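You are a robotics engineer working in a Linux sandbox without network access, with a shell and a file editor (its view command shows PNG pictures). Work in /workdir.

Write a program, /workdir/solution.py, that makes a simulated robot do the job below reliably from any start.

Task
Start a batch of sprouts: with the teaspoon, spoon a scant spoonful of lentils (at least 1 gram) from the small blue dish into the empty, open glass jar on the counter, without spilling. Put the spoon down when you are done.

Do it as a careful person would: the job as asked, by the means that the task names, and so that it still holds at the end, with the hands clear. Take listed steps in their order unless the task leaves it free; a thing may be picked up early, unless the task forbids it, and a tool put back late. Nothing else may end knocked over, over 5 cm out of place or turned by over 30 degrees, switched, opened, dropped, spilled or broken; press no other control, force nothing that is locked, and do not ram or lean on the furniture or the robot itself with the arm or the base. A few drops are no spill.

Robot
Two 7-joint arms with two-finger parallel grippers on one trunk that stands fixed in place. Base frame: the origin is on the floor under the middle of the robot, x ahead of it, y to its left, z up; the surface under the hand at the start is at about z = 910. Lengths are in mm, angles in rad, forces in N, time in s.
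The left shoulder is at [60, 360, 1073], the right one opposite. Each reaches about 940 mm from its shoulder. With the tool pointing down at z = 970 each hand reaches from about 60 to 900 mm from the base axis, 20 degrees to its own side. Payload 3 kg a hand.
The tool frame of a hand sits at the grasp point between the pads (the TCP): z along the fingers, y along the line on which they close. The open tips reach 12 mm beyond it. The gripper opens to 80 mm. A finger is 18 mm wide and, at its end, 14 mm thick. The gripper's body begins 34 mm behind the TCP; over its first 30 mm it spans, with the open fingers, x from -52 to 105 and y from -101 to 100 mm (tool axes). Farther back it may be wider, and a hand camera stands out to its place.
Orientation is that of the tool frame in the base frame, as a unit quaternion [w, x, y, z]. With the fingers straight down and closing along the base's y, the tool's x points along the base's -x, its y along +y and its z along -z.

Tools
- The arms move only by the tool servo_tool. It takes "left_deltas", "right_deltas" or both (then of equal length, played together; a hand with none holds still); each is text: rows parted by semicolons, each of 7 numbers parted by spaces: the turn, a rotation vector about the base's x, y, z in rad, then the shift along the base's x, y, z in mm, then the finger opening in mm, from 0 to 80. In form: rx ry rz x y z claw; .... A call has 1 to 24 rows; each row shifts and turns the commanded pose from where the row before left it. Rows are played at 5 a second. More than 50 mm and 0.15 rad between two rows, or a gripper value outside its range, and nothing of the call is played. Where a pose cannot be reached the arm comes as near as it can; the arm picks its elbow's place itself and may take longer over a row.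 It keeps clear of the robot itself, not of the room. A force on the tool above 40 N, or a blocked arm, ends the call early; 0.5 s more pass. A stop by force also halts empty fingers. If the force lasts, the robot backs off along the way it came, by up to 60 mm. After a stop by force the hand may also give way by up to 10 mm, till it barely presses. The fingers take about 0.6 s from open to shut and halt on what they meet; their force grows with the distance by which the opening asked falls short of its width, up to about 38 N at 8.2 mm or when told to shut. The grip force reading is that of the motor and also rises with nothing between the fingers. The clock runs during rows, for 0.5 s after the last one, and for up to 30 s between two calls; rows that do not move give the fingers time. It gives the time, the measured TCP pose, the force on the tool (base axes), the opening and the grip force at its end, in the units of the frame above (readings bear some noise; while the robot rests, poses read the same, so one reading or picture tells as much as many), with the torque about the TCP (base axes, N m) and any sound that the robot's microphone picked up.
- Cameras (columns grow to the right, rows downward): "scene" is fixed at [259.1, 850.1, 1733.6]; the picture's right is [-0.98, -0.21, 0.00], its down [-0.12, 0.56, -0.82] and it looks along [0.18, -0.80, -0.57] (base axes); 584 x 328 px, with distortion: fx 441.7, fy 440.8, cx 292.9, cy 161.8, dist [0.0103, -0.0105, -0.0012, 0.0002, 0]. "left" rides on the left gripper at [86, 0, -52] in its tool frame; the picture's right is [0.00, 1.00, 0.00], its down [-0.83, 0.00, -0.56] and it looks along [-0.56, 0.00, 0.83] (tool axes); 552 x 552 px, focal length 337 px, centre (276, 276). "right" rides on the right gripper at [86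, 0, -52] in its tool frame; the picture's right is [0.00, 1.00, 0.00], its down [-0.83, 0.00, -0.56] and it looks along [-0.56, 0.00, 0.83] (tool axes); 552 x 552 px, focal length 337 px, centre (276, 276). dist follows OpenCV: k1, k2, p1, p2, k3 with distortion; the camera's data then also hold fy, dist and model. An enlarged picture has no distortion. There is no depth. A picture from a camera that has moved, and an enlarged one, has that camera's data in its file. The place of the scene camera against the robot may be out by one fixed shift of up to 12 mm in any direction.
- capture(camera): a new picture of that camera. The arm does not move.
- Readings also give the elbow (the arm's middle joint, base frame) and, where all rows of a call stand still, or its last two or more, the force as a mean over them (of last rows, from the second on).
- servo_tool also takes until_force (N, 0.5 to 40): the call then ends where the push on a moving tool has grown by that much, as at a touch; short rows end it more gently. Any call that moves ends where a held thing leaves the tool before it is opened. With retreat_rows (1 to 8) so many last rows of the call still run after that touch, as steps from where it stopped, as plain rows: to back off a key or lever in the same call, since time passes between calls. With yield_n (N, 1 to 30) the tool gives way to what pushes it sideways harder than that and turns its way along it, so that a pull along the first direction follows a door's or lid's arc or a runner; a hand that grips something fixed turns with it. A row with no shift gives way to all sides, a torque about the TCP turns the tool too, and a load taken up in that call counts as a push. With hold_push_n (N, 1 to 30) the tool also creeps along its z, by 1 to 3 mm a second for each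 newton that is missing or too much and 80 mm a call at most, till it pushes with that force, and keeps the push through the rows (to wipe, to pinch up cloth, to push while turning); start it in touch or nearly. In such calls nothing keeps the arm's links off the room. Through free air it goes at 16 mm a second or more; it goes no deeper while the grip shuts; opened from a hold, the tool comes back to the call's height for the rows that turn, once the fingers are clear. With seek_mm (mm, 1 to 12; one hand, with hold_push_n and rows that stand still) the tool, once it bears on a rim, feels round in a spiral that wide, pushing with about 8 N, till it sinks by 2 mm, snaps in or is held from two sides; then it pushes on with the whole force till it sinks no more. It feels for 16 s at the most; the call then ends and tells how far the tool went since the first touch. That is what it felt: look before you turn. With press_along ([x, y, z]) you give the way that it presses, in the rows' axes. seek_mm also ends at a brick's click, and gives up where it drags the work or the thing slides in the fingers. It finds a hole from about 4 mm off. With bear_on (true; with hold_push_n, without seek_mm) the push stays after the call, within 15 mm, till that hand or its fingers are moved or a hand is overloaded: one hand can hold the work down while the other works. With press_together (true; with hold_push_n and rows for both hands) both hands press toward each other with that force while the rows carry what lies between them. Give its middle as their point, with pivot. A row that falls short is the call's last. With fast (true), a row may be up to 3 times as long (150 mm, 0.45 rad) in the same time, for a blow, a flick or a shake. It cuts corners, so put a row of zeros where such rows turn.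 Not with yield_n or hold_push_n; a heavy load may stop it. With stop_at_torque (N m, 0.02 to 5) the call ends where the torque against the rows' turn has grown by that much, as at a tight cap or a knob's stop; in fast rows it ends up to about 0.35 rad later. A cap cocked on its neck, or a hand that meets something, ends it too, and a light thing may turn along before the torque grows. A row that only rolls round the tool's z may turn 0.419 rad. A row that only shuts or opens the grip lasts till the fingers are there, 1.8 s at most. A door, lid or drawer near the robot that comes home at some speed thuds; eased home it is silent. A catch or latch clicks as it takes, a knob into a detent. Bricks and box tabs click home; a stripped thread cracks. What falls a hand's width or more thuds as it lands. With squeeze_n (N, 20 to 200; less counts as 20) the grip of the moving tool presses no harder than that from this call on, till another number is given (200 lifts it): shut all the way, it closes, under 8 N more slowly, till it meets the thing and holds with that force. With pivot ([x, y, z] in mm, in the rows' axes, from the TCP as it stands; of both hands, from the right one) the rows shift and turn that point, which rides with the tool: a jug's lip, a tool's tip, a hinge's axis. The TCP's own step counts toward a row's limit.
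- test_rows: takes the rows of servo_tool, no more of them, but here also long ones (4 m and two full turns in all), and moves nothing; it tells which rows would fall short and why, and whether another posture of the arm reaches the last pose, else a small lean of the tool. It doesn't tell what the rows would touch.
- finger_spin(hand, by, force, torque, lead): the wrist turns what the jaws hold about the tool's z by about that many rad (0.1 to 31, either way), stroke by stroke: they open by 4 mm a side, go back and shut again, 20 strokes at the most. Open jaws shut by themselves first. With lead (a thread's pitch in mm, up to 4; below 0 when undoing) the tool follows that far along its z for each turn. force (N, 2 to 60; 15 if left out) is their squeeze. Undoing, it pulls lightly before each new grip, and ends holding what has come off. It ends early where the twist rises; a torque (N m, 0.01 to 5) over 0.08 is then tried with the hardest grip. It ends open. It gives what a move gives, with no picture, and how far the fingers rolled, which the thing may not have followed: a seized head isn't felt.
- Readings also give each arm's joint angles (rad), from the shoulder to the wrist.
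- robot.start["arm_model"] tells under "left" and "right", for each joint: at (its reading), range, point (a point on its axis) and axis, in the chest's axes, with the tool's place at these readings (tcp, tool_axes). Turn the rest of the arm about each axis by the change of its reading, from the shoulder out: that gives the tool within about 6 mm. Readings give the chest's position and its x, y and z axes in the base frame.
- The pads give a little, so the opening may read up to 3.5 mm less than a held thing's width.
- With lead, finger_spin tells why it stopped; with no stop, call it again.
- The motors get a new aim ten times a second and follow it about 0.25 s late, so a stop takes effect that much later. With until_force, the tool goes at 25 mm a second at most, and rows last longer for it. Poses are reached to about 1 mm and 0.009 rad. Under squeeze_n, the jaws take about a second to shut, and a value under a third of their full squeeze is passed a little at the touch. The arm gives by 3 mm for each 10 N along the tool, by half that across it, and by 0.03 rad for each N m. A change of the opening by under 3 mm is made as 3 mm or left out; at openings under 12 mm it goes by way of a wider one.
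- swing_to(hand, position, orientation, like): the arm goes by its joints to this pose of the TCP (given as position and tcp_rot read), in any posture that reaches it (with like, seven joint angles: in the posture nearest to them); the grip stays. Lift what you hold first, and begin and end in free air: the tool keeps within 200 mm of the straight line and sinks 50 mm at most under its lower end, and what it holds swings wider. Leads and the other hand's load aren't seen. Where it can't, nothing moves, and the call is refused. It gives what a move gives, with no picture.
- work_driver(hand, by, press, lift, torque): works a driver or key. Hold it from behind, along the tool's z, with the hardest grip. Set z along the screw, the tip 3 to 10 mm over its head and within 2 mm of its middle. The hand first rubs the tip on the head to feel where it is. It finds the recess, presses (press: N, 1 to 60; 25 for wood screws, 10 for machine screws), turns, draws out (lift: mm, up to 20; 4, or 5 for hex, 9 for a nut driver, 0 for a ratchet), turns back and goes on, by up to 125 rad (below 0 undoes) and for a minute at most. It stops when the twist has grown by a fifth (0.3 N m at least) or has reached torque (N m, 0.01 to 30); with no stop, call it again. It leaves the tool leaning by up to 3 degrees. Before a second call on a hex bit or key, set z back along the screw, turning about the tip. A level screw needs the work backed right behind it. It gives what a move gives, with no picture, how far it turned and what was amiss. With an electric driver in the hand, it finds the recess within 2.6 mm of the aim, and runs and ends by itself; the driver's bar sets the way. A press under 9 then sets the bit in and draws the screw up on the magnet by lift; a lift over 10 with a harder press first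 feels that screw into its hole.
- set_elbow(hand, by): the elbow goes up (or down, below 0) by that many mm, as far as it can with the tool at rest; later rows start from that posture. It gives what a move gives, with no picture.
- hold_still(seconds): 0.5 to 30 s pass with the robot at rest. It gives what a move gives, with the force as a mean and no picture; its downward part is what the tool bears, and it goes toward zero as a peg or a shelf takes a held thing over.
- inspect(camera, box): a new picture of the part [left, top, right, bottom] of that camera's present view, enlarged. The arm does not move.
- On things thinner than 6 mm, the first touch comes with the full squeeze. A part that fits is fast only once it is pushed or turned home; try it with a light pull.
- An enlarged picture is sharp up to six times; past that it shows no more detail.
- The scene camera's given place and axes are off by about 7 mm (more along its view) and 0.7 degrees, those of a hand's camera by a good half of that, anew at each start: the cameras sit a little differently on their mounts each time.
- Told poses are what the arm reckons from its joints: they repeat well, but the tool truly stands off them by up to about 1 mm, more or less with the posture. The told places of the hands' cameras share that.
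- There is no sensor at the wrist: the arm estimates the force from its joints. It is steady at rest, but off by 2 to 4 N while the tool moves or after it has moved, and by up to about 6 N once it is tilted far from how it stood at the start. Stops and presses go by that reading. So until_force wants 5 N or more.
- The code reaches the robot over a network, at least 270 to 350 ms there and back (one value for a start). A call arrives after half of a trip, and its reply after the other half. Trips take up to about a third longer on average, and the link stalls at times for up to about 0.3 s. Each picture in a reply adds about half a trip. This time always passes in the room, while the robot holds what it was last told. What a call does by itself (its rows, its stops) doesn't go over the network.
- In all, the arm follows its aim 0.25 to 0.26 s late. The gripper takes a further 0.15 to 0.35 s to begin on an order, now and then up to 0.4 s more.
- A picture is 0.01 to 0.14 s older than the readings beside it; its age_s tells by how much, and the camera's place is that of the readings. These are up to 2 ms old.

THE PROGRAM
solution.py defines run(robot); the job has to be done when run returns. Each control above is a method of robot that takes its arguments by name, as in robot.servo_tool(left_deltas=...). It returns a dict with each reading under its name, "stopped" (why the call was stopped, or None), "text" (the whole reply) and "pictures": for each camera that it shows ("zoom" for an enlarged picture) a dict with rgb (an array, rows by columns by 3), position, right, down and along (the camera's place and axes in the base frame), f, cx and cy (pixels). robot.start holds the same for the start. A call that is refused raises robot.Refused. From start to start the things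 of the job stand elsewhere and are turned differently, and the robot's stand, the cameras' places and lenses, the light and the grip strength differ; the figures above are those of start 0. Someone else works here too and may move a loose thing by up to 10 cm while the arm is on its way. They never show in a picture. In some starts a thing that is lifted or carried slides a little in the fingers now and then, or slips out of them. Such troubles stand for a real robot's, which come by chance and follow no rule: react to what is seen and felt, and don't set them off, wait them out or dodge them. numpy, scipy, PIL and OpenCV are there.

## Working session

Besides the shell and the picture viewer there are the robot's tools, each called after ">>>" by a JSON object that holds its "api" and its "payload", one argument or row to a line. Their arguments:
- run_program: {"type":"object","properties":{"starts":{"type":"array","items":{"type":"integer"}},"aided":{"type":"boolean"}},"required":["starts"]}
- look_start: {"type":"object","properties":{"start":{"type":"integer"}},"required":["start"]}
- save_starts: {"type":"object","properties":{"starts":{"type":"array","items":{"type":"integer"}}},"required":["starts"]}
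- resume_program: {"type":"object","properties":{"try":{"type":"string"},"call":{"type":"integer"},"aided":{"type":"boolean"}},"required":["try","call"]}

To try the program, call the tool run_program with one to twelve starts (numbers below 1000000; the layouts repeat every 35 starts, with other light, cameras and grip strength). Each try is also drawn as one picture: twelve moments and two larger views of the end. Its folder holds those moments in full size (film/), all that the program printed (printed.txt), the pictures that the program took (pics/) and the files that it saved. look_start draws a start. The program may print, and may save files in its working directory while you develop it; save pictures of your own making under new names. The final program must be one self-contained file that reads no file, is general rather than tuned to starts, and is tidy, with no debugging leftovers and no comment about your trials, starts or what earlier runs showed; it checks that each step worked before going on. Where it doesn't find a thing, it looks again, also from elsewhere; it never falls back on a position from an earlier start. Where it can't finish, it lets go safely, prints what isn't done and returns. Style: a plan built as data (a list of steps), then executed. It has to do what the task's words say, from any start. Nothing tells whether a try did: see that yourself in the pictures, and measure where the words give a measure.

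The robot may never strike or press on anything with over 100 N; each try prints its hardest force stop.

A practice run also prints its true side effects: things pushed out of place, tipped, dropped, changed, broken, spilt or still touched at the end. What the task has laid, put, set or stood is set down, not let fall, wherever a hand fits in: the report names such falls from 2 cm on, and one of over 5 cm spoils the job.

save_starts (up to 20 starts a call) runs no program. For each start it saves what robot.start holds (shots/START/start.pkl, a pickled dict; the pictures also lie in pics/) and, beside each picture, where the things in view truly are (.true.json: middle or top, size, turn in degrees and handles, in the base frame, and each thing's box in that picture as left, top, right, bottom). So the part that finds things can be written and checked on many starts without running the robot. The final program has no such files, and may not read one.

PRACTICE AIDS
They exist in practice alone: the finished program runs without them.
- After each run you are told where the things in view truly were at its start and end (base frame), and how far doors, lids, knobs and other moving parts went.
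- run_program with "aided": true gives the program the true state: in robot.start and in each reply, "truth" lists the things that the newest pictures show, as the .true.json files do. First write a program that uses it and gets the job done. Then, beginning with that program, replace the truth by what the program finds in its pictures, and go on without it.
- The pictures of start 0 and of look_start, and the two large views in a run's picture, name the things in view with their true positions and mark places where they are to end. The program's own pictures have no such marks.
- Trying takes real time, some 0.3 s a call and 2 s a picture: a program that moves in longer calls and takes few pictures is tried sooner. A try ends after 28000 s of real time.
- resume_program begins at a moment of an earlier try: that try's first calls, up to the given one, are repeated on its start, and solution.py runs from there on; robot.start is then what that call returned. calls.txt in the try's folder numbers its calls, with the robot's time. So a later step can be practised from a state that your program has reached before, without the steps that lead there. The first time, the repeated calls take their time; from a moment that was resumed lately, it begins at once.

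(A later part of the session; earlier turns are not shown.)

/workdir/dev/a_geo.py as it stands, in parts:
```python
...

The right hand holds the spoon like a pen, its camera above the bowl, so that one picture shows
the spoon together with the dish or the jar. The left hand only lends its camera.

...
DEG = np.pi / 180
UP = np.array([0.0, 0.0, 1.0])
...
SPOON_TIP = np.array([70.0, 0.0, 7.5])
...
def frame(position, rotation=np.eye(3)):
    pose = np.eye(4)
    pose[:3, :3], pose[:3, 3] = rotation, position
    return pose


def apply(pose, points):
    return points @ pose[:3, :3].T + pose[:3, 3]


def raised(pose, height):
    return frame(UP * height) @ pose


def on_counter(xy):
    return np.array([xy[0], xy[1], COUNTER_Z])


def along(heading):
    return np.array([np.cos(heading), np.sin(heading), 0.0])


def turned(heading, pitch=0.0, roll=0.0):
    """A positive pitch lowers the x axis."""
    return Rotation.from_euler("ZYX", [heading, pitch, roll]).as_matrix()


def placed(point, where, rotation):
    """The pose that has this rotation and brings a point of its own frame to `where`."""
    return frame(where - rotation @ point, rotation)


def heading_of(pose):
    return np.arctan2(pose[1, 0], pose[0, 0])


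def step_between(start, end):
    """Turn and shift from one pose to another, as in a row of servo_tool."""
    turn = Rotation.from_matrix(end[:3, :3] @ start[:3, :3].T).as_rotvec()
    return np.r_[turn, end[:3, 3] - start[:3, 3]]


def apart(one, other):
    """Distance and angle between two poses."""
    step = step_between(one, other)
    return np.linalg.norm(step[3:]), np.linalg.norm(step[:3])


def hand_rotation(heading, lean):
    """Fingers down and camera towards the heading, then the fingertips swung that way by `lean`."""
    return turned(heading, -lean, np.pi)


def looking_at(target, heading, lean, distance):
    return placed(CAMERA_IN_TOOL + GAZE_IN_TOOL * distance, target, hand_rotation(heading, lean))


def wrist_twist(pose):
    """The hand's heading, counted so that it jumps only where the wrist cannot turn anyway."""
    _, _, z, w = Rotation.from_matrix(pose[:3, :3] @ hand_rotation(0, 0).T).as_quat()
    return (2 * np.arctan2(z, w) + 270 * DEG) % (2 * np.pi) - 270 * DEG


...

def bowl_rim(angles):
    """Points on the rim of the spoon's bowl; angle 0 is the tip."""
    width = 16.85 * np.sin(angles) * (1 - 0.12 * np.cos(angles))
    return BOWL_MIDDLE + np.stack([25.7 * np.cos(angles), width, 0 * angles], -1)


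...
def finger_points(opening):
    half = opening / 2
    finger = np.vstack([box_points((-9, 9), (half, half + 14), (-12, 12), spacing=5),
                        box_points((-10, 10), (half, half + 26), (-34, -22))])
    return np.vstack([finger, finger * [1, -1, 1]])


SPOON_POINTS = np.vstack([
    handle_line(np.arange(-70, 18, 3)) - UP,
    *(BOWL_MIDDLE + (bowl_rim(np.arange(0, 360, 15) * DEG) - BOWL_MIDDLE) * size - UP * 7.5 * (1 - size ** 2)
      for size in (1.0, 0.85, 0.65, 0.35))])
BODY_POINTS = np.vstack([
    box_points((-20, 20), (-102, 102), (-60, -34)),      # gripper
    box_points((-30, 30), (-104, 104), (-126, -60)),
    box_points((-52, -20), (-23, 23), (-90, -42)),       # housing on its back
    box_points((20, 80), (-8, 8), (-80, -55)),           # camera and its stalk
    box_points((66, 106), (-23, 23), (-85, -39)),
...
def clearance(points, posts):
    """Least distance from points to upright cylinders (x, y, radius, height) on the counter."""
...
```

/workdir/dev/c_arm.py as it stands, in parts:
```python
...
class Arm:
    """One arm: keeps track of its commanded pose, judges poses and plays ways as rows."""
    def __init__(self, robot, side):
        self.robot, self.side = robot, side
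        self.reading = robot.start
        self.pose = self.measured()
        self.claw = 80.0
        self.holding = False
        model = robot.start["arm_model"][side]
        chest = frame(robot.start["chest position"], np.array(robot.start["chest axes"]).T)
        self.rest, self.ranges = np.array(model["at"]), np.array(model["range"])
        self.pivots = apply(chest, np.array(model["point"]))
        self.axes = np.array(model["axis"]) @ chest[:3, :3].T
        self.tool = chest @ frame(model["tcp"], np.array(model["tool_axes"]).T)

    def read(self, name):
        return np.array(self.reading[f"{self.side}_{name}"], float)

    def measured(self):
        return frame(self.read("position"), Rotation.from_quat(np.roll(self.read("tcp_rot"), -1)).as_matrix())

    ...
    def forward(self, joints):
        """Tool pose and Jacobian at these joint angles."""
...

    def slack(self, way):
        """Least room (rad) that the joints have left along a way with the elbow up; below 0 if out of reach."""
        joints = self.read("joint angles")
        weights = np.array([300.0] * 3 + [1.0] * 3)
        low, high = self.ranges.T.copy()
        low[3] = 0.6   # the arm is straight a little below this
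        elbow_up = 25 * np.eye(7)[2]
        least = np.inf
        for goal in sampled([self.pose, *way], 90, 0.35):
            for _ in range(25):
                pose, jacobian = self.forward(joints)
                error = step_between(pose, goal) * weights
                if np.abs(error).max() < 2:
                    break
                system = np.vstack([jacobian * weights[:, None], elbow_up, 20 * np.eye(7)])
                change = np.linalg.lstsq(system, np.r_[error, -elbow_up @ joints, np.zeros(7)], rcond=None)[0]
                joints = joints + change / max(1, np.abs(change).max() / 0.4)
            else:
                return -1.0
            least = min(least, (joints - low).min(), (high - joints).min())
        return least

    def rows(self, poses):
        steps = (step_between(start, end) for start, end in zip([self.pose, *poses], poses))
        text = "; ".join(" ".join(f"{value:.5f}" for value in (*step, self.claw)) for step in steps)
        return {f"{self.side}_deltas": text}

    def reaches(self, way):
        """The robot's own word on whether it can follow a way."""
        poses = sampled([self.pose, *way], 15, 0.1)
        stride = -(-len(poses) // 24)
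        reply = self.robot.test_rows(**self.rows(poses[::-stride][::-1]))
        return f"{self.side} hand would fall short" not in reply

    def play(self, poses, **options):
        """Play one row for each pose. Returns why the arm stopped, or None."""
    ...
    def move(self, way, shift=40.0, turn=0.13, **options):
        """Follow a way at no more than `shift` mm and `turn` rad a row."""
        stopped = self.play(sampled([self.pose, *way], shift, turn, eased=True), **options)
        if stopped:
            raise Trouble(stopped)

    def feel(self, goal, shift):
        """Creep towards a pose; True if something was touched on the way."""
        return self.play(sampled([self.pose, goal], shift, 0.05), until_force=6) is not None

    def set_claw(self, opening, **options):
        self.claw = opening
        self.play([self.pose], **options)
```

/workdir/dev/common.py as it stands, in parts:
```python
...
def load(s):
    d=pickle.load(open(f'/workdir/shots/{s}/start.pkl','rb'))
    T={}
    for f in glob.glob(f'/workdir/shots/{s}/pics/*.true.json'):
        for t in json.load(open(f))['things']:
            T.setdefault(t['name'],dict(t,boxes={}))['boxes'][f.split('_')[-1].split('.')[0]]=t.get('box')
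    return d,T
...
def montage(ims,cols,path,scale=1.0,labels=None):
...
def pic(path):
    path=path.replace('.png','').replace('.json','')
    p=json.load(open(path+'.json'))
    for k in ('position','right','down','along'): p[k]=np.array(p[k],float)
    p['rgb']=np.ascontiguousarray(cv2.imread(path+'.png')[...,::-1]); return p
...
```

```bash
cd /workdir/dev; cat p5head.py; cat p6body.py; cat p7.py; cat t_mimic.py; cat lib1.py
```

```text
def run(robot):
    A=Arms(robot)
    def go(M,**k): return A.go('right',M[:3,3],M[:3,:3],**k)
    def show(tag):
        r=robot.inspect(camera='right',box=[106,0,446,340]); t=truth(r,'teaspoon'); u=truth(r,'lentil dish')
        print(tag,t and (t['tilt'],t['foot_top_z']),u and u['centre'],A.r['right_ft_force'],A.r['right_opening'])
    lift=lambda M,h:T([0,0,h],np.eye(3))@M
    A.go('left',np.array([400,450,1300.]),tool_rot(0))
    A.go('right',np.array([450,-200,1250.]),tool_rot(D(90)))
    sp=truth(robot.start,'teaspoon'); di=truth(robot.start,'lentil dish'); ja=truth(robot.start,'mason jar')
    for attempt in range(4):
        A.grip['right']=30
        for h in (100,30,3):
            c=np.array(sp['centre']); c[2]=910; yaw=D(sp['yaw'])
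            S=spoon_at(np.zeros(3),c,yaw,0); G=grasp(D(35),-30)
            go(lift(S@G,h))
            if h>5: r=robot.capture(camera='right'); sp=truth(r,'teaspoon'); di=truth(r,'lentil dish') or di
        go(lift(S@G,-6),step=1,until_force=6)
        p,R=A.pose('right')
        A.go('right',p+[0,0,0.5],R)
        r=A.set_grip('right',0)
        H=T(*A.pose('right')); G=np.linalg.inv(S)@H
        go(lift(H,80),step=20)
        if A.r['right_opening']>4: break
    d=np.array(di['centre']); d[2]=910; j=np.array(ja['centre']); j[2]=1082
    for n,hd in enumerate([35,0,-30,20,-10]):
        hd=D(hd); e=np.array([np.cos(hd),np.sin(hd),0])
        W=lambda x,z,pitch:spoon_at(TIP,d+e*x+UP*z,hd,D(pitch))@G
        way=lambda L:[(W(*a)[:3,3],W(*a)[:3,:3]) for a in L]
        go(W(-12,70,55)); go(W(-12,25,58),step=10)
        A.play('right',A.rows('right',way([(-9,7,56),(12,7,43),(31,7,32),(33,16,26),(35,30,15),(37,45,3),(36,62,-12)]),4,0.04))
        show('load')
        if A.r['right_opening']<3: return
        go(W(32,80,0),step=10)
        spot=np.array([715+(n%2)*45,-255-n*27,928.])
        P=lambda z,pitch,dx=0:spoon_at(TIP,spot+[dx,0,z],0,D(pitch))@G
        go(P(62,0),step=20,turn=0.06); go(P(12,12),step=10); go(P(4,30),step=10,turn=0.05); go(P(4,70,-25),step=3,turn=0.04); go(P(60,60,-25))
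        robot.inspect(camera='right',box=[106,0,446,340])
        go(P(70,30,-25))
    r=A.go('right',*look_pose([750,-310,928],np.pi,D(-5),300)); robot.inspect(camera='right',box=[126,0,426,300])
    A.go('right',*look_pose([670,-310,928],np.pi,D(-5),300)); robot.inspect(camera='right',box=[126,0,426,300])
    A.go('right',*look_pose([720,-190,928],np.pi,D(-5),300)); robot.inspect(camera='right',box=[300,110,540,350])
    hd=0; e=np.array([1,0,0.])
    go(W(10,70,45)); go(W(10,12,45),step=10)
    for z in range(8,-2,-1):
        go(W(10,z,45),step=1); t=truth(A.r,'teaspoon'); H=T(*A.pose('right'))
        print(z,(H@np.linalg.inv(G)@np.r_[TIP,1])[2].round(1),t['tilt'],t['foot_top_z'],A.r['right_ft_force'])
    go(W(10,14,45)); go(W(28,14,36),step=3)
    for x in range(31,42):
        go(W(x,14,36),step=1); t=truth(A.r,'teaspoon'); u=truth(robot.capture(camera='scene') if x==31 else A.r,'lentil dish')
        print(x,t['tilt'],t['foot_top_z'],u['centre'],A.r['right_ft_force'])
def truth(r,name):
    for t in r['truth']:
        if t['name']==name: return t
def hold(lean,s): return frame([s,0,0.5+9*abs(np.sin(lean))+12*np.cos(lean)],hand_rotation(0,lean))
def run(robot):
    import pickle
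    A=Arm(robot,'right'); L=Arm(robot,'left'); log=[]
    d=on_counter(truth(robot.start,'lentil dish')['centre']); j=on_counter(truth(robot.start,'mason jar')['centre'])
    L.move([frame([400,520,1300],hand_rotation(-np.pi,0))])
    az=A.bearing(d); G=hold(40*DEG,-30); A.claw=10
    home=looking_at(d,az-20*DEG,36*DEG,450)
    def go(w):
        st=A.play(sampled([A.pose,w],45,0.14)); log.append((w,A.read('joint angles'),A.read('elbow'),st)); return st
    def seq(tag,W):
        go(home); o=f'{tag} test {A.reaches(W)}'
        for k,w in enumerate(W):
            st=go(w)
            if k in (1,len(W)-1) or st: o+=f" | {A.read('joint angles').round(1)[[2,4,5,6]]} e{A.read('elbow')[2]:.0f} {'SHORT' if st else ''}"
        print(o)
        for w in W[::-1][1:]: go(w)
    for h in (20,35,50,65):
        seq(f'scoop{h}',[placed(SPOON_TIP,d+along(h*DEG)*x+UP*(z+10),turned(h*DEG,p*DEG))@G for x,z,p in [(5,200,40),(-2,7,49),(31,8,32),(33,62,-8)]])
    az=A.bearing(j)
    for h in (-30,-5,20):
        for sg in (1,-1):
            seq(f'pour{h} {sg}',[placed(BOWL_MIDDLE,j+UP*z,turned(az+h*DEG,p*DEG,sg*ro*DEG))@G for z,p,ro in [(205,-5,0),(182,18,0),(180,20,50),(180,20,100)]])
    pickle.dump((robot.start,log),open('iklog.pkl','wb'))
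exec(open('a_geo.py').read()); exec(open('c_arm.py').read())
import pickle
np.set_printoptions(suppress=True,linewidth=200,precision=2)
class R: pass
data=[]
for s in (28,33):
    st,log=pickle.load(open(f'../runs/013_start{s}/iklog.pkl','rb'))
    r=R(); r.start=st; A=Arm(r,'right')
    prev=(A.pose,A.read('joint angles'))
    for w,q,e,stop in log:
        if not stop and prev is not None and min(q[5],prev[1][5])>0.4 and min(q[6],prev[1][6])>-3.3: data.append((A,prev[0],prev[1],w,q))
        prev=None if stop else (w,q)
print(len(data))
def sim(A,p0,q,w,W):
    for goal in sampled([p0,w],45,0.14):
        for _ in range(3):
            pose,J=A.forward(q); q=q+W*(np.linalg.pinv(J*W)@step_between(pose,goal))
    return q
for W in ([1]*7,[.5,.5,.5,.5,1,1,1],[1,1,.5,1,1,1,1]):
    E=np.array([sim(A,p0,q0,w,np.array(W))-q for A,p0,q0,w,q in data]); print(W,np.sqrt((E**2).mean(0)),np.abs(E).max())
D=np.radians
def T(p,R):
    M=np.eye(4); M[:3,:3]=R; M[:3,3]=p; return M
def grasp(a,s,clear=1.0):
    R=np.array([[np.cos(a),0,np.sin(a)],[0,-1,0],[np.sin(a),0,-np.cos(a)]])
    return T([s,0,clear+9*abs(np.sin(a))+12*np.cos(a)],R)
TIP=np.array([70,0,7.5])
def spoon_at(point,where,yaw,pitch,roll=0):
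    R=Rot.from_euler('ZYX',[yaw,pitch,roll]).as_matrix(); return T(np.asarray(where)-R@point,R)
```

View /workdir/start0/pics/000_scene.png

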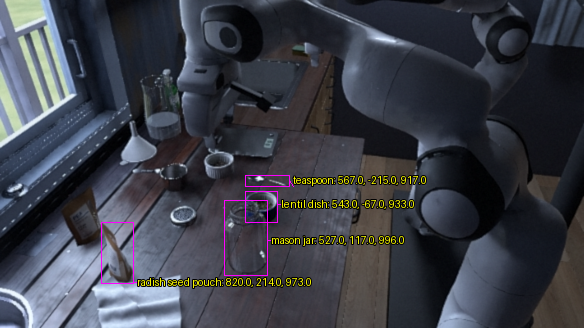

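```bash
cd /workdir/dev; python3 -c "
from common import *
for s in range(35):
    d,T=load(s)
    def c(n): return np.round(T[n]['centre'][:2]).astype(int).tolist() if n in T else None
    print(s,'sp',c('teaspoon'),round(T['teaspoon']['yaw']),'dish',c('lentil dish'),'jar',c('mason jar'),'rad',c('radish seed dish'),'L',np.round(d['left_position']).astype(int).tolist(),'R',np.round(d['right_position']).astype(int).tolist())
"
```

```text
0 sp [567, -215] -2 dish [543, -67] jar [527, 117] rad None L [547, 161, 1314] R [432, -286, 1309]
1 sp [584, -150] -54 dish [657, 6] jar [619, 136] rad [780, -190] L [550, 235, 1255] R [544, -236, 1267]
2 sp [649, -191] -49 dish [600, -31] jar [578, 108] rad [780, -240] L [469, 123, 1314] R [517, -276, 1289]
3 sp [678, -78] 50 dish [694, 75] jar [637, 196] rad None L [576, 325, 1214] R [554, -171, 1307]
4 sp [580, -90] 0 dish [632, -5] jar [585, 157] rad [780, -140] L [561, 310, 1288] R [612, -295, 1215]
5 sp [580, -140] 0 dish [584, -36] jar [565, 139] rad [780, -190] L [532, 235, 1269] R [615, -242, 1273]
6 sp [580, -140] 0 dish [579, 19] jar [628, 151] rad [780, -190] L [623, 246, 1238] R [538, -165, 1228]
7 sp [629, -118] 23 dish [620, 0] jar [568, 131] rad None L [494, 243, 1320] R [492, -189, 1314]
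8 sp [729, -129] -96 dish [632, -44] jar [661, 117] rad [830, -190] L [571, 276, 1266] R [518, -186, 1233]
9 sp [630, -90] 0 dish [619, 32] jar [637, 194] rad None L [603, 335, 1223] R [552, -238, 1306]
10 sp [641, -170] 152 dish [656, -35] jar [629, 83] rad None L [632, 260, 1245] R [494, -278, 1272]
11 sp [530, -190] 0 dish [576, -109] jar [528, 120] rad [730, -240] L [465, 137, 1278] R [583, -386, 1301]
12 sp [657, -158] -100 dish [684, -11] jar [716, 123] rad [830, -240] L [513, 144, 1300] R [578, -211, 1287]
13 sp [600, -200] -129 dish [562, -58] jar [586, 94] rad [730, -240] L [490, 165, 1284] R [572, -261, 1288]
14 sp [539, -156] 8 dish [606, -28] jar [608, 106] rad [730, -240] L [598, 194, 1238] R [593, -239, 1220]
15 sp [641, -152] -8 dish [715, -48] jar [650, 157] rad None L [616, 262, 1280] R [534, -276, 1288]
16 sp [649, -160] -134 dish [630, -20] jar [603, 169] rad [780, -190] L [478, 198, 1243] R [586, -196, 1313]
17 sp [621, -186] -77 dish [631, -27] jar [652, 120] rad [780, -240] L [591, 166, 1274] R [489, -271, 1258]
18 sp [580, -190] 0 dish [607, -73] jar [594, 93] rad [780, -240] L [556, 225, 1289] R [508, -307, 1226]
19 sp [577, -123] 18 dish [621, 50] jar [520, 199] rad [730, -140] L [572, 245, 1222] R [493, -222, 1217]
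20 sp [621, -174] 171 dish [610, -16] jar [579, 170] rad [780, -190] L [559, 261, 1304] R [577, -311, 1216]
21 sp [628, -103] -3 dish [637, -6] jar [674, 186] rad None L [554, 208, 1257] R [495, -194, 1309]
22 sp [530, -90] 0 dish [619, 5] jar [541, 196] rad [730, -140] L [462, 292, 1286] R [465, -138, 1271]
23 sp [610, -161] 70 dish [625, 37] jar [606, 167] rad [780, -190] L [518, 289, 1221] R [551, -205, 1281]
24 sp [633, -135] 50 dish [728, 16] jar [644, 155] rad [830, -140] L [602, 268, 1298] R [633, -207, 1262]
25 sp [544, -169] 40 dish [592, -31] jar [609, 123] rad [730, -240] L [487, 238, 1302] R [576, -220, 1284]
26 sp [614, -70] -13 dish [664, 50] jar [572, 193] rad [780, -140] L [484, 230, 1244] R [498, -196, 1235]
27 sp [588, -169] -11 dish [567, -41] jar [634, 117] rad [780, -190] L [462, 149, 1275] R [599, -232, 1286]
28 sp [535, -200] -29 dish [531, -71] jar [523, 93] rad [730, -240] L [572, 215, 1240] R [489, -226, 1230]
29 sp [538, -80] 1 dish [563, 30] jar [570, 160] rad [730, -190] L [514, 303, 1289] R [611, -253, 1271]
30 sp [583, -213] -15 dish [616, -20] jar [595, 111] rad [730, -240] L [454, 172, 1276] R [525, -298, 1277]
31 sp [590, -185] 67 dish [620, -50] jar [632, 79] rad [780, -240] L [522, 217, 1278] R [582, -338, 1304]
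32 sp [604, -163] -137 dish [583, -34] jar [587, 183] rad None L [465, 139, 1277] R [450, -179, 1290]
33 sp [580, -90] 0 dish [655, 10] jar [666, 212] rad [780, -140] L [564, 257, 1213] R [588, -205, 1301]
34 sp [611, -164] 41 dish [652, -5] jar [610, 135] rad None L [538, 200, 1302] R [453, -174, 1309]
```

```bash
cd /workdir/dev; python3 - <<'EOF'
import re
a=open('a_geo.py').read()
i=a.index('def wrist_twist'); j=a.index('def bowl_rim')
a=a[:i]+a[j:]
a=a.replace('''The right hand holds the spoon like a pen, its camera above the bowl, so that one picture shows
the spoon together with the dish or the jar. The left hand only lends its camera.''','''The left hand holds the spoon like a pen, its camera above the bowl, so that one picture shows
the spoon together with the dish or the jar. A spoon that lies awkwardly for this is first laid
out afresh, by whichever hand reaches it.''')
open('a_geo.py','w').write(a)
c=open('c_arm.py').read()
i=c.index('    def slack'); j=c.index('    def rows')
c=c[:i]+'''    def twist(self, pose):
        """The hand's heading, counted so that it jumps only where the wrist cannot turn anyway."""
        _, _, z, w = Rotation.from_matrix(pose[:3, :3] @ hand_rotation(0, 0).T).as_quat()
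        middle = self.bearing(pose[:3, 3]) + self.outward * 135 * DEG
        return middle + wrapped(2 * np.arctan2(z, w) - middle)

    def blend(self, start, end, share):
        """The hand's pose part of the way between two poses."""
        twists = self.twist(start), self.twist(end)
        first, last = (turned(-twist) @ pose[:3, :3] for twist, pose in zip(twists, (start, end)))
        swing = Rotation.from_rotvec(Rotation.from_matrix(last @ first.T).as_rotvec() * share)
        rotation = turned(twists[0] + share * (twists[1] - twists[0])) @ swing.as_matrix() @ first
        return frame(start[:3, 3] + share * (end[:3, 3] - start[:3, 3]), rotation)

    def sampled(self, way, shift, turn, eased=False):
        """Poses from the present one along a way, at most `shift` and `turn` apart."""
        way = [self.pose, *way]
        lengths = []
        for start, end in zip(way, way[1:]):
            distance, angle = apart(start, self.blend(start, end, 0.25))
            lengths.append(4 * max(distance / shift, angle / turn, 1e-6))
        marks = np.r_[0, np.cumsum(lengths)]
        speeds = np.ones(int(np.ceil(marks[-1])))
        if eased:
            speeds = np.convolve(speeds, np.ones(4))
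        places = np.interp(np.cumsum(speeds) / speeds.sum() * marks[-1], marks, np.arange(len(way)))
        legs = np.minimum(places.astype(int), len(way) - 2)
        return [self.blend(way[leg], way[leg + 1], place - leg) for leg, place in zip(legs, places)]

    def posture(self, goal):
        """Joint angles that reach a pose with the elbow up, or None."""
        bearing = self.bearing(goal[:3, 3])
        roll = self.outward * (self.twist(goal) - bearing) - np.pi
        joints = np.array([-self.outward * bearing, 0.4, 0, 1.5, 0, 1.2, roll])
        weights = np.array([300.0] * 3 + [1.0] * 3)
        elbow_up = 25 * np.eye(7)[2]
        for _ in range(40):
            pose, jacobian = self.forward(joints)
            error = step_between(pose, goal) * weights
            if np.abs(error).max() < 2:
                return joints
            system = np.vstack([jacobian * weights[:, None], elbow_up, 20 * np.eye(7)])
            change = np.linalg.lstsq(system, np.r_[error, -elbow_up @ joints, np.zeros(7)], rcond=None)[0]
            joints = joints + change / max(1, np.abs(change).max() / 0.3)
        return None

    def slack(self, poses):
        """Least room (rad) that the joints have left in these poses; below 0 if out of reach."""
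        low, high = self.ranges.T.copy()
        low[3], low[5] = 0.6, 0.1   # elbow and wrist are straight a little below these
        least = np.inf
        for pose in poses:
            joints = self.posture(pose)
            if joints is None:
                return -1.0
            least = min(least, (joints - low).min(), (high - joints).min())
        return least

'''+c[j:]
c=c.replace('''        self.robot, self.side = robot, side
''','''        self.robot, self.side = robot, side
        self.outward = 1 if side == "left" else -1
''')
c=c.replace('sampled([self.pose, *way], 15','self.sampled(way, 15').replace('sampled([self.pose, *way], shift','self.sampled(way, shift').replace('sampled([self.pose, goal]','self.sampled([goal]')
open('c_arm.py','w').write(c)
a=open('a_geo.py').read()
a=a.replace('''def heading_of''','''def wrapped(angle):
    return (angle + np.pi) % (2 * np.pi) - np.pi


def heading_of''')
open('a_geo.py','w').write(a)
EOF
cat > t_ik.py <<'EOF'
exec(open('a_geo.py').read()); exec(open('c_arm.py').read())
from common import load
import time
class R: pass
def hold(lean,s): return frame([s,0,0.5+9*abs(np.sin(lean))+12*np.cos(lean)],hand_rotation(0,lean))
for s in range(35):
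    r=R(); r.start,T=load(s); A=Arm(r,'left'); t0=time.time()
    if s==0: print(A.ranges.round(2).tolist())
    sp=frame(on_counter(T['teaspoon']['centre']),turned(T['teaspoon']['yaw']*DEG)); d=on_counter(T['lentil dish']['centre']); j=on_counter(T['mason jar']['centre'])
    posts=[(*d[:2],45,46),(*j[:2],49,150),(*j[:2],35,172)]
    P=np.vstack([BODY_POINTS,finger_points(24)])
    o=f'{s} yaw{T["teaspoon"]["yaw"]:.0f}'
    for l in (40,25):
        G=hold(l*DEG,-30); o+=f' {A.slack([raised(sp@G,100),sp@G]):.2f}/{clearance(apply(sp@G,P),posts):.0f}'
    G=hold(40*DEG,-30); o+=' |'
    for h in range(0,76,15):
        W=[placed(SPOON_TIP,d+along(h*DEG)*x+UP*z,turned(h*DEG,p*DEG))@G for x,z,p in [(5,62,40),(-6,22,50),(-2,7,49),(31,8,32),(35,30,15),(33,62,-8),(33,130,-5),(33,205,-5)]]
        o+=f' {A.slack(W):.1f}/{min(clearance(apply(w,P),posts[1:]) for w in W):.0f}'
    o+=' |'
    for h in (0,30,60):
        W=[placed(SPOON_TIP,j+UP*z+along(h*DEG)*x,turned(h*DEG,p*DEG))@G for x,z,p in [(20,205,-5),(12,160,30),(0,150,72)]]
        o+=f' {A.slack(W):.1f}'
    print(o.replace('0.','.').replace('-1.00','X').replace('-1.0','X'))
print(time.time()-t0)
EOF
python3 t_ik.py
```

```text
[[-2.86, 2.86], [-1.73, 1.73], [-2.86, 2.86], [0.1, 3.04], [-2.86, 2.86], [-0.58, 3.12], [-3.65, 2.08]]
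0 yaw-2 .48/3 .57/3 | .5/31 .6/45 .8/68 .9/73 .6/67 -.1/62 | .3 .7 1.0
1 yaw-54 -.47/2 .16/7 | .3/-21 .5/-9 .7/11 .9/27 .6/30 X/17 | .2 .8 1.0
2 yaw-49 -.08/8 .32/22 | .4/-13 .6/3 .8/28 .9/35 .6/28 -.1/19 | .3 .8 1.2
3 yaw50 .49/100 .49/74 | .2/-30 .5/-19 .6/-4 .8/21 .7/29 .2/22 | .1 .7 1.0
4 yaw0 .38/45 .40/34 | .4/9 .5/18 .7/37 .9/56 .6/60 -.1/49 | .2 .7 1.1
5 yaw0 .43/4 .48/3 | .4/22 .6/36 .8/59 .9/65 .6/59 .1/53 | .3 .7 1.1
6 yaw0 .43/24 .48/19 | .3/26 .5/35 .7/28 .8/19 .9/20 .6/21 | .2 .7 1.0
7 yaw23 .76/31 .74/22 | .4/-21 .5/-11 .7/6 .9/31 .7/37 .2/26 | .3 .7 1.1
8 yaw-96 .44/-17 .22/-8 | .4/27 .6/51 .8/57 .8/46 .4/41 X/44 | .0 .5 .8
9 yaw0 .32/0 .42/-0 | .3/21 .5/44 .7/55 .8/48 .8/41 .5/42 | .1 .7 1.0
10 yaw152 X/46 X/36 | .4/-31 .6/-12 .8/9 .8/20 .3/13 X/2 | .3 .6 .9
11 yaw0 .53/37 .53/29 | .5/76 .7/85 .9/102 .6/113 -.0/120 X/112 | .3 .7 1.0
12 yaw-100 .51/-10 .27/3 | .3/12 .6/29 .8/32 .8/19 .3/15 X/19 | X X .5
13 yaw-129 .35/-17 .35/-8 | .4/17 .6/42 .8/48 .9/38 .6/31 -.1/34 | .3 .8 1.1
14 yaw8 .60/77 .57/67 | .4/-8 .6/14 .8/27 .9/26 .6/14 -.1/12 | .3 .8 1.1
15 yaw-8 .28/52 .45/42 | .3/52 .5/62 .5/77 .4/94 X/101 X/96 | .2 .6 .9
16 yaw-134 X/-17 X/-8 | .4/36 .6/47 .8/69 .9/77 .5/75 X/69 | .2 .7 1.1
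17 yaw-77 -.93/-2 -.44/10 | .4/11 .6/37 .8/43 .9/33 .5/26 X/29 | .2 .5 .9
18 yaw0 .50/22 .56/13 | .5/14 .6/30 .8/54 .7/59 .2/49 X/44 | .3 .8 1.1
19 yaw18 .69/96 .65/86 | .3/-4 .5/17 .6/27 .8/42 .9/64 .6/70 | .2 .5 .8
20 yaw171 X/45 X/37 | .4/33 .5/43 .7/64 .9/74 .6/74 .1/66 | .2 .6 1.1
21 yaw-3 .29/4 .41/4 | .3/56 .5/77 .7/83 .9/77 .6/73 X/76 | .1 .5 .8
22 yaw0 .41/80 .39/61 | .4/38 .5/52 .7/63 .9/83 .7/90 .2/90 | .2 .5 .9
23 yaw70 X/140 X/111 | .3/-19 .5/-3 .7/23 .8/28 .8/18 .5/10 | .2 .7 1.1
24 yaw50 .31/125 .38/96 | .2/-14 .5/3 .6/12 .6/31 .2/51 X/54 | .2 .7 .9
25 yaw40 .72/95 .74/68 | .4/14 .6/38 .8/47 .9/41 .6/33 .1/34 | .3 .8 1.1
26 yaw-13 .12/21 .25/13 | .3/-10 .5/9 .7/18 .8/35 .7/57 .3/63 | .2 .6 1.0
27 yaw-11 .26/-15 .41/-8 | .4/54 .6/62 .8/56 .9/49 .7/51 .2/51 | .3 .7 .9
28 yaw-29 .02/-17 .26/-8 | .5/13 .6/30 .8/52 .9/58 .6/46 .1/41 | .4 .7 1.1
29 yaw1 .41/21 .39/12 | .3/-8 .5/16 .7/25 .8/21 .8/10 .7/9 | .2 .6 1.0
30 yaw-15 .27/50 .44/49 | .4/-19 .6/-3 .7/22 .9/28 .6/20 -.1/11 | .3 .8 1.1
31 yaw67 X/94 X/64 | .4/-6 .6/19 .8/26 .8/18 .4/8 X/9 | .3 .6 .9
32 yaw-137 .26/-17 .36/-8 | .4/67 .6/83 .8/97 .9/105 .6/96 .1/94 | .2 .6 1.0
33 yaw0 .38/67 .40/57 | .3/54 .5/73 .7/85 .9/89 .6/81 X/80 | .1 .6 .9
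34 yaw41 .49/108 .48/82 | .3/-13 .5/-3 .7/18 .9/36 .5/40 X/27 | .2 .8 1.1
0.09130382537841797
```

```bash
cd /workdir/dev
cat > p8.py <<'EOF'
import pickle
LOG=[]; TR={}
def note(r):
    for t in r['truth']: TR[t['name']]=t
def hold(lean,s,gap=0.5): return frame([s,0,gap+9*abs(np.sin(lean))+12*np.cos(lean)],hand_rotation(0,lean))
def run(robot):
    try: job(robot)
    except Trouble as e: print('TROUBLE',e)
    finally: pickle.dump(LOG,open('log.pkl','wb'))
def job(robot):
    L=Arm(robot,'left'); R=Arm(robot,'right'); note(robot.start)
    def look(A,tag,box=None):
        r=robot.inspect(camera=A.side,box=box) if box else robot.capture(camera=A.side)
        note(r); LOG.append(dict(tag=tag,truth=dict(TR),seen=[t['name'] for t in r['truth']],hand=A.measured(),opening=A.read('opening'),q=A.read('joint angles')))
    def st(A,tag):
        p=A.posture(A.pose); print(tag,A.read('joint angles').round(1).tolist(),'e',A.read('elbow')[2].round(),'mine',None if p is None else p.round(1).tolist())
    sp=lambda:frame(on_counter(TR['teaspoon']['centre']),turned(TR['teaspoon']['yaw']*DEG))
    di=lambda:on_counter(TR['lentil dish']['centre']); ja=lambda:on_counter(TR['mason jar']['centre'])
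    def posts():
        P=[(*di()[:2],45,46),(*ja()[:2],49,150),(*ja()[:2],35,172)]
        if 'radish seed dish' in TR: P.append((*TR['radish seed dish']['centre'][:2],45,46))
        return P
    park=lambda A:frame([400,A.outward*520,1300],hand_rotation(A.outward*120*DEG,0))
    C=on_counter([620,0])
    R.move([looking_at(on_counter([620,-100]),-140*DEG,5*DEG,500)]); look(R,'surveyR'); R.move([park(R)])
    L.move([looking_at(C,150*DEG,5*DEG,520)]); look(L,'survey1')
    L.move([looking_at(C,80*DEG,20*DEG,420)]); look(L,'survey2')
    top=looking_at(C,20*DEG,40*DEG,450)
    L.move([top]); look(L,'survey3'); st(L,'top')
    def pick(A,G,feel):
        A.claw=30
        for h in (220,110,35):
            A.move([raised(sp()@G,h)]); look(A,f'pick{h}')
        A.move([raised(sp()@G,3 if feel else 0)],shift=15)
        if feel: A.feel(raised(sp()@G,-6),1); A.play([raised(A.pose,0.5)])
        S=sp(); A.set_claw(0); A.holding=True; look(A,'closed',[106,0,446,340])
        G=np.linalg.inv(sp())@A.measured(); st(A,'pick'); return G
    G0=hold(40*DEG,-30); HP=np.vstack([BODY_POINTS,finger_points(30)])
    good=lambda S,c:L.slack([S@G0,raised(S@G0,110)])>0.25 and clearance(np.vstack([apply(S@G0,HP),apply(S,SPOON_POINTS)]),posts())>c
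    for attempt in range(5):
      try:
        if not good(sp(),12):
            L.move([park(L)])
            opts=[(np.hypot(dx,dy),dx,dy,h) for dx in range(-100,1,20) for dy in range(-60,61,20) for h in (20,)]
            for _,dx,dy,h in sorted(opts):
                S=frame(sp()[:3,3]+[dx,dy,0],turned(h*DEG))
                if good(S,25): break
            def cost(G):
                a,b=sp()@G,S@G
                return abs(R.twist(a)-R.twist(b))+10*(R.slack([a,b])<0.3)
            G=min([frame([-5,0,17],hand_rotation(k,0)) for k in (0,np.pi)],key=cost)
            print('relay',dx,dy)
            G=pick(R,G,False)
            R.move([raised(R.pose,15),raised(S@G,15)],shift=15,turn=0.1); look(R,'relay'); R.move([raised(S@G,0.5)],shift=5)
            R.holding=False; R.set_claw(30); R.move([raised(R.pose,200),park(R)]); L.move([top]); look(L,'survey3')
        G=pick(L,G0,True); home=L.pose
        L.move([raised(L.pose,75)],shift=15); look(L,'lifted'); look(L,'liftedz',[106,0,446,340])
        break
      except SpoonLost:
        print('lost')
        for A in (R,L):
            A.claw=30; A.move([raised(A.pose,max(0,1120-A.pose[2,3])),park(A) if A is R else top])
        look(L,'survey3'); print(TR['teaspoon'])
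    stroke=[(-6,22,52),(-5,7.5,51),(12,7.5,42),(30,7.5,32),(32,16,26),(34,30,15),(35,45,3),(33,62,-8)]
    def W(h,x,z,p): return placed(SPOON_TIP,di()+along(h)*x+UP*z,turned(h,p*DEG))@G
    def merit(h):
        way=[W(h,*a) for a in stroke+[(33,130,-5)]]
        return min(min(clearance(apply(w,HP),posts()[1:]) for w in way)/60,L.slack(way))
    h=max(np.arange(0,70,5)*DEG,key=merit); print('heading',h/DEG,merit(h))
    L.move([frame([0,-60,0])@W(h,0,130,-15)],shift=20,turn=0.08); look(L,'near')
    L.move([W(h,0,90,20)],shift=20,turn=0.08); look(L,'over20')
    L.move([W(h,0,60,45)],shift=20,turn=0.08); look(L,'over45'); look(L,'over45z',[106,0,446,340]); st(L,'over')
    L.move([W(h,*stroke[0])],shift=10); L.move([W(h,*a) for a in stroke[1:]],shift=4,turn=0.04); look(L,'load',[106,0,446,340]); st(L,'load')
    L.move([W(h,33,205,-5)],shift=15,turn=0.04); look(L,'high')
    hp=50*DEG
    def P(x,z,p): return placed(SPOON_TIP,ja()+along(hp)*x+UP*(172+z),turned(hp,p*DEG))@G
    L.move([P(-25,33,-5)],shift=15,turn=0.04); look(L,'nearjar')
    L.move([P(20,25,-3)],shift=10,turn=0.04); look(L,'overjar'); look(L,'overjarz',[106,0,446,340])
    L.move([P(18,8,12),P(13,-8,28)],shift=5,turn=0.04); look(L,'pour28',[106,0,446,340])
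    L.move([P(8,-16,45)],shift=5,turn=0.04); look(L,'pour45',[106,0,446,340])
    L.move([P(0,-20,70)],shift=5,turn=0.05); look(L,'pour70',[106,0,446,340]); st(L,'pour')
    L.move([P(0,25,55),P(0,35,20)],shift=15,turn=0.1); look(L,'poured'); look(L,'pouredz',[106,0,446,340])
    L.move([raised(home,200)],shift=25,turn=0.1); look(L,'back')
    L.move([raised(home,20)],shift=25); look(L,'down',[106,0,446,340]); L.move([raised(home,1)],shift=4)
    L.holding=False; L.set_claw(30); L.move([raised(home,110)]); look(L,'laid')
    L.move([raised(home,250),looking_at(ja(),30*DEG,34*DEG,330)]); look(L,'injar',[176,176,376,376]); L.move([top]); look(L,'end')
EOF
cat a_geo.py c_arm.py p8.py > ../solution.py
```

```text
(no output)
```

>>> {"api": "run_program", "payload": {
  "starts": [14,10,8],
  "aided": true
}}

```text
start 14: the program ran to its end; ended at 28 s after 16 calls; force stops 0; side effects: none; picture: runs/014_start14/film.png
truly, at the start (base frame, mm): teaspoon middle [539.0, -156.0, 917.0], turned 8.0 degrees; lentil dish middle [606.0, -28.0, 933.0], turned -177.0 degrees; mason jar middle [608.0, 106.0, 996.0], turned 153.0 degrees; radish seed dish middle [730.0, -240.0, 933.0], turned -90.0 degrees; radish seed pouch middle [820.0, 214.0, 973.0]; kitchen scale middle [700.0, -410.0, 919.0], turned -86.0 degrees; rag middle [718.0, 332.0, 915.0], its own corners [[575.0, 409.0, 911.0], [674.0, 195.0, 911.0], [825.0, 239.0, 924.0], [636.0, 381.0, 914.0]], 61% lying open; kitchen scale tare button middle [618.0, -471.0, 929.0], slid to -0.0 (shut 0.0, open 2.0); measuring cup middle [880.0, -135.0, 936.0], turned 10.0 degrees; mesh lid middle [750.0, 0.0, 919.0], turned -90.0 degrees
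truly, at the end (base frame, mm): teaspoon middle [572.0, -256.0, 917.0], turned 54.0 degrees; lentil dish middle [606.0, -28.0, 933.0], turned -177.0 degrees; mason jar middle [608.0, 106.0, 996.0], turned 153.0 degrees; seed cupboard drawer middle [528.0, -314.0, 780.0], slid to 0.0 (shut 0.0, open 475.0); radish seed dish middle [730.0, -240.0, 933.0], turned -90.0 degrees; kitchen scale middle [700.0, -410.0, 919.0], turned -86.0 degrees; kitchen scale tare button middle [618.0, -471.0, 929.0], slid to -0.0 (shut 0.0, open 2.0); mesh lid middle [750.0, 0.0, 919.0], turned -90.0 degrees; measuring cup middle [880.0, -135.0, 936.0], turned 10.0 degrees; kitchen timer middle [875.0, -500.0, 927.0], turned -105.0 degrees; dial middle [875.0, -500.0, 958.0], turned to 0.0 degrees (shut 0.0, open 355.0)
truly, parts that move: kitchen scale tare button slides from 0 (shut) to 2 (open) mm: -0 at the start, -0 to -0 on the way, -0 at the end; seed cupboard drawer slides from 0 (shut) to 475 (open) mm: 0 at the start, 0 to 0 on the way, 0 at the end; dial turns from 0 (shut) to 355 (open) degrees: 0 at the start, 0 to 0 on the way, 0 at the end
top [0.4, 0.0, 0.4, 1.7, -0.7, 1.2, -1.8] e 1388.0 mine [0.8, 0.0, -0.0, 1.7, -0.7, 1.2, -1.8]
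TROUBLE the arm fell short

start 10: the program ran to its end; ended at 35 s after 17 calls; force stops 0; side effects: teaspoon is still touched; picture: runs/014_start10/film.png
truly, at the start (base frame, mm): teaspoon middle [641.0, -170.0, 917.0], turned 152.0 degrees; lentil dish middle [656.0, -35.0, 933.0], turned -87.0 degrees; mason jar middle [629.0, 83.0, 996.0], turned 99.0 degrees; rag middle [768.0, 332.0, 915.0], its own corners [[625.0, 409.0, 911.0], [724.0, 195.0, 911.0], [875.0, 239.0, 924.0], [686.0, 381.0, 914.0]], 61% lying open; radish seed pouch middle [870.0, 214.0, 973.0]; kitchen scale tare button middle [668.0, -471.0, 929.0], slid to -0.0 (shut 0.0, open 2.0); mesh lid middle [800.0, 0.0, 919.0], turned -90.0 degrees
truly, at the end (base frame, mm): teaspoon middle [604.0, -294.0, 917.0], turned 124.0 degrees; lentil dish middle [656.0, -35.0, 933.0], turned -87.0 degrees; mason jar middle [629.0, 83.0, 996.0], turned 99.0 degrees; radish seed dish middle [780.0, -240.0, 933.0], turned -90.0 degrees; kitchen scale middle [750.0, -410.0, 919.0], turned -86.0 degrees; kitchen scale tare button middle [668.0, -471.0, 929.0], slid to -0.0 (shut 0.0, open 2.0); measuring cup middle [930.0, -135.0, 936.0], turned 10.0 degrees; mesh lid middle [800.0, 0.0, 919.0], turned -90.0 degrees; kitchen timer middle [925.0, -500.0, 927.0], turned -105.0 degrees; dial middle [925.0, -500.0, 958.0], turned to 0.0 degrees (shut 0.0, open 355.0)
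truly, parts that move: kitchen scale tare button slides from 0 (shut) to 2 (open) mm: -0 at the start, -0 to -0 on the way, -0 at the end; dial turns from 0 (shut) to 355 (open) degrees: 0 at the start, 0 to 0 on the way, 0 at the end
top [0.4, 0.0, 0.4, 1.7, -0.7, 1.2, -1.8] e 1388.0 mine [0.8, 0.0, -0.0, 1.7, -0.7, 1.2, -1.8]
relay 0 0
TROUBLE the arm fell short

start 8: the program ran to its end; ended at 110 s after 56 calls; force stops 0; side effects: none; picture: runs/014_start8/film.png
truly, at the start (base frame, mm): teaspoon middle [729.0, -129.0, 917.0], turned -96.0 degrees; lentil dish middle [632.0, -44.0, 933.0], turned -115.0 degrees; mason jar middle [661.0, 117.0, 996.0], turned 86.0 degrees; kitchen scale tare button middle [718.0, -421.0, 929.0], slid to -0.0 (shut 0.0, open 2.0); radish seed dish middle [830.0, -190.0, 933.0], turned -90.0 degrees; rag middle [818.0, 382.0, 915.0], its own corners [[675.0, 459.0, 911.0], [774.0, 245.0, 911.0], [925.0, 289.0, 924.0], [736.0, 431.0, 914.0]], 61% lying open
truly, at the end (base frame, mm): teaspoon middle [579.0, -211.0, 917.0], turned 19.0 degrees; lentil dish middle [632.0, -44.0, 933.0], turned -115.0 degrees; mason jar middle [661.0, 117.0, 996.0], turned 86.0 degrees; seed cupboard drawer middle [628.0, -264.0, 780.0], slid to 0.0 (shut 0.0, open 475.0); radish seed dish middle [830.0, -190.0, 933.0], turned -90.0 degrees; kitchen scale tare button middle [718.0, -421.0, 929.0], slid to -0.0 (shut 0.0, open 2.0); kitchen scale middle [800.0, -360.0, 919.0], turned -86.0 degrees; mesh lid middle [850.0, 50.0, 919.0], turned -90.0 degrees; measuring cup middle [980.0, -85.0, 936.0], turned 10.0 degrees
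truly, parts that move: kitchen scale tare button slides from 0 (shut) to 2 (open) mm: -0 at the start, -0 to -0 on the way, -0 at the end; seed cupboard drawer slides from 0 (shut) to 475 (open) mm: 0 at the start, 0 to 0 on the way, 0 at the end
top [0.4, 0.0, 0.5, 1.7, -0.7, 1.2, -1.8] e 1388.0 mine [0.8, 0.0, -0.0, 1.7, -0.7, 1.2, -1.8]
relay -60 -60
pick [0.4, 0.6, -0.1, 1.5, 0.1, 1.0, -1.2] e 1276.0 mine [0.3, 0.6, 0.0, 1.5, -0.0, 1.0, -1.1]
lost
{'name': 'teaspoon', 'centre': [721.0, -133.0, 917.0], 'size': [140.0, 34.0, 14.0], 'yaw': -83.0, 'tilt': 0, 'foot_top_z': [910.0, 924.0], 'handles': [[719.0, -113.0, 919.0]]}
relay -40 -60
pick [0.3, 0.6, 0.0, 1.6, -0.0, 1.0, -1.3] e 1284.0 mine [0.3, 0.6, 0.0, 1.6, -0.0, 1.0, -1.4]
pick [0.7, 1.2, 0.4, 0.7, -1.1, 1.1, -1.7] e 1113.0 mine [0.9, 1.2, -0.0, 0.7, -0.7, 1.0, -1.7]
heading 35.0 0.842860250753357
TROUBLE the spoon slipped out of the fingers
```

```bash
cd /workdir; cut -c1-150 runs/014_start8/calls.txt | tail -42; tail -3 runs/014_start10/calls.txt | cut -c1-400; ls runs/014_start8/pics | head -50
```

```text
15 30.9 s servo_tool
16 31.2 s capture
17 33.4 s servo_tool
18 34.9 s servo_tool
19 35.2 s inspect
20 37.9 s servo_tool
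21 42.9 s servo_tool
22 47.4 s servo_tool
23 47.7 s capture
24 52.3 s servo_tool
25 56.8 s servo_tool
26 57.1 s capture
27 59.3 s servo_tool
28 59.7 s capture
29 61.7 s servo_tool
30 62.0 s capture
31 64.3 s servo_tool
32 65.7 s servo_tool
33 66.0 s inspect
34 71.6 s servo_tool
35 71.9 s capture
36 74.1 s servo_tool
37 75.6 s servo_tool
38 81.2 s servo_tool
39 82.7 s servo_tool
40 87.1 s servo_tool
41 87.5 s capture
42 90.4 s servo_tool
43 90.7 s capture
44 92.9 s servo_tool
45 93.2 s capture
46 95.2 s servo_tool
47 95.6 s capture
48 98.0 s servo_tool
49 100.8 s servo_tool
50 101.8 s servo_tool
51 103.2 s servo_tool
52 103.5 s inspect
53 106.2 s servo_tool
54 106.5 s capture
55 107.0 s inspect
56 109.9 s servo_tool
15 31.3 s servo_tool
16 31.7 s capture
17 34.9 s servo_tool
000_left.json
000_left.png
000_right.json
000_right.png
000_scene.json
000_scene.png
002_right.json
002_right.png
006_left.json
006_left.png
009_left.json
009_left.png
011_left.json
011_left.png
015_right.json
015_right.png
018_right.json
018_right.png
020_right.json
020_right.png
024_zoom.json
024_zoom.png
029_left.json
029_left.png
033_right.json
033_right.png
036_right.json
036_right.png
038_right.json
038_right.png
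042_zoom.json
042_zoom.png
045_right.json
045_right.png
053_left.json
053_left.png
055_left.json
055_left.png
058_left.json
058_left.png
060_left.json
060_left.png
067_zoom.json
067_zoom.png
069_left.json
069_left.png
070_zoom.json
070_zoom.png
```

View /workdir/runs/014_start8/film.png

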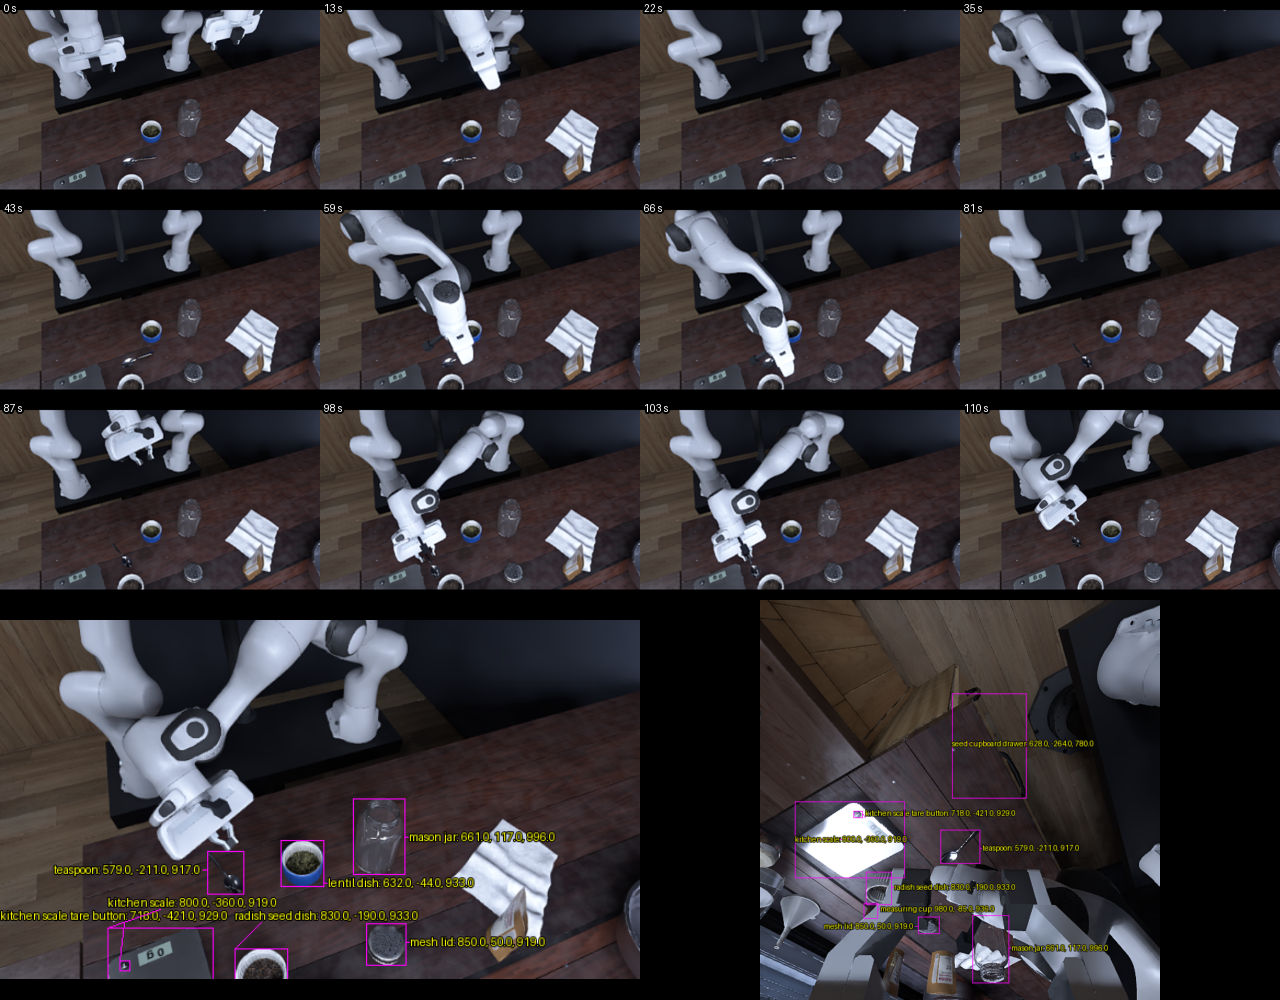

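```bash
cd /workdir/dev; python3 - <<'EOF'
from common import *
import glob
R='../runs/014_start8/pics/'
montage([pic(R+n)['rgb'] for n in ['002_right','006_left','009_left','011_left','058_left','069_left']],3,'/tmp/m1.png')
EOF
```

```text
(no output)
```

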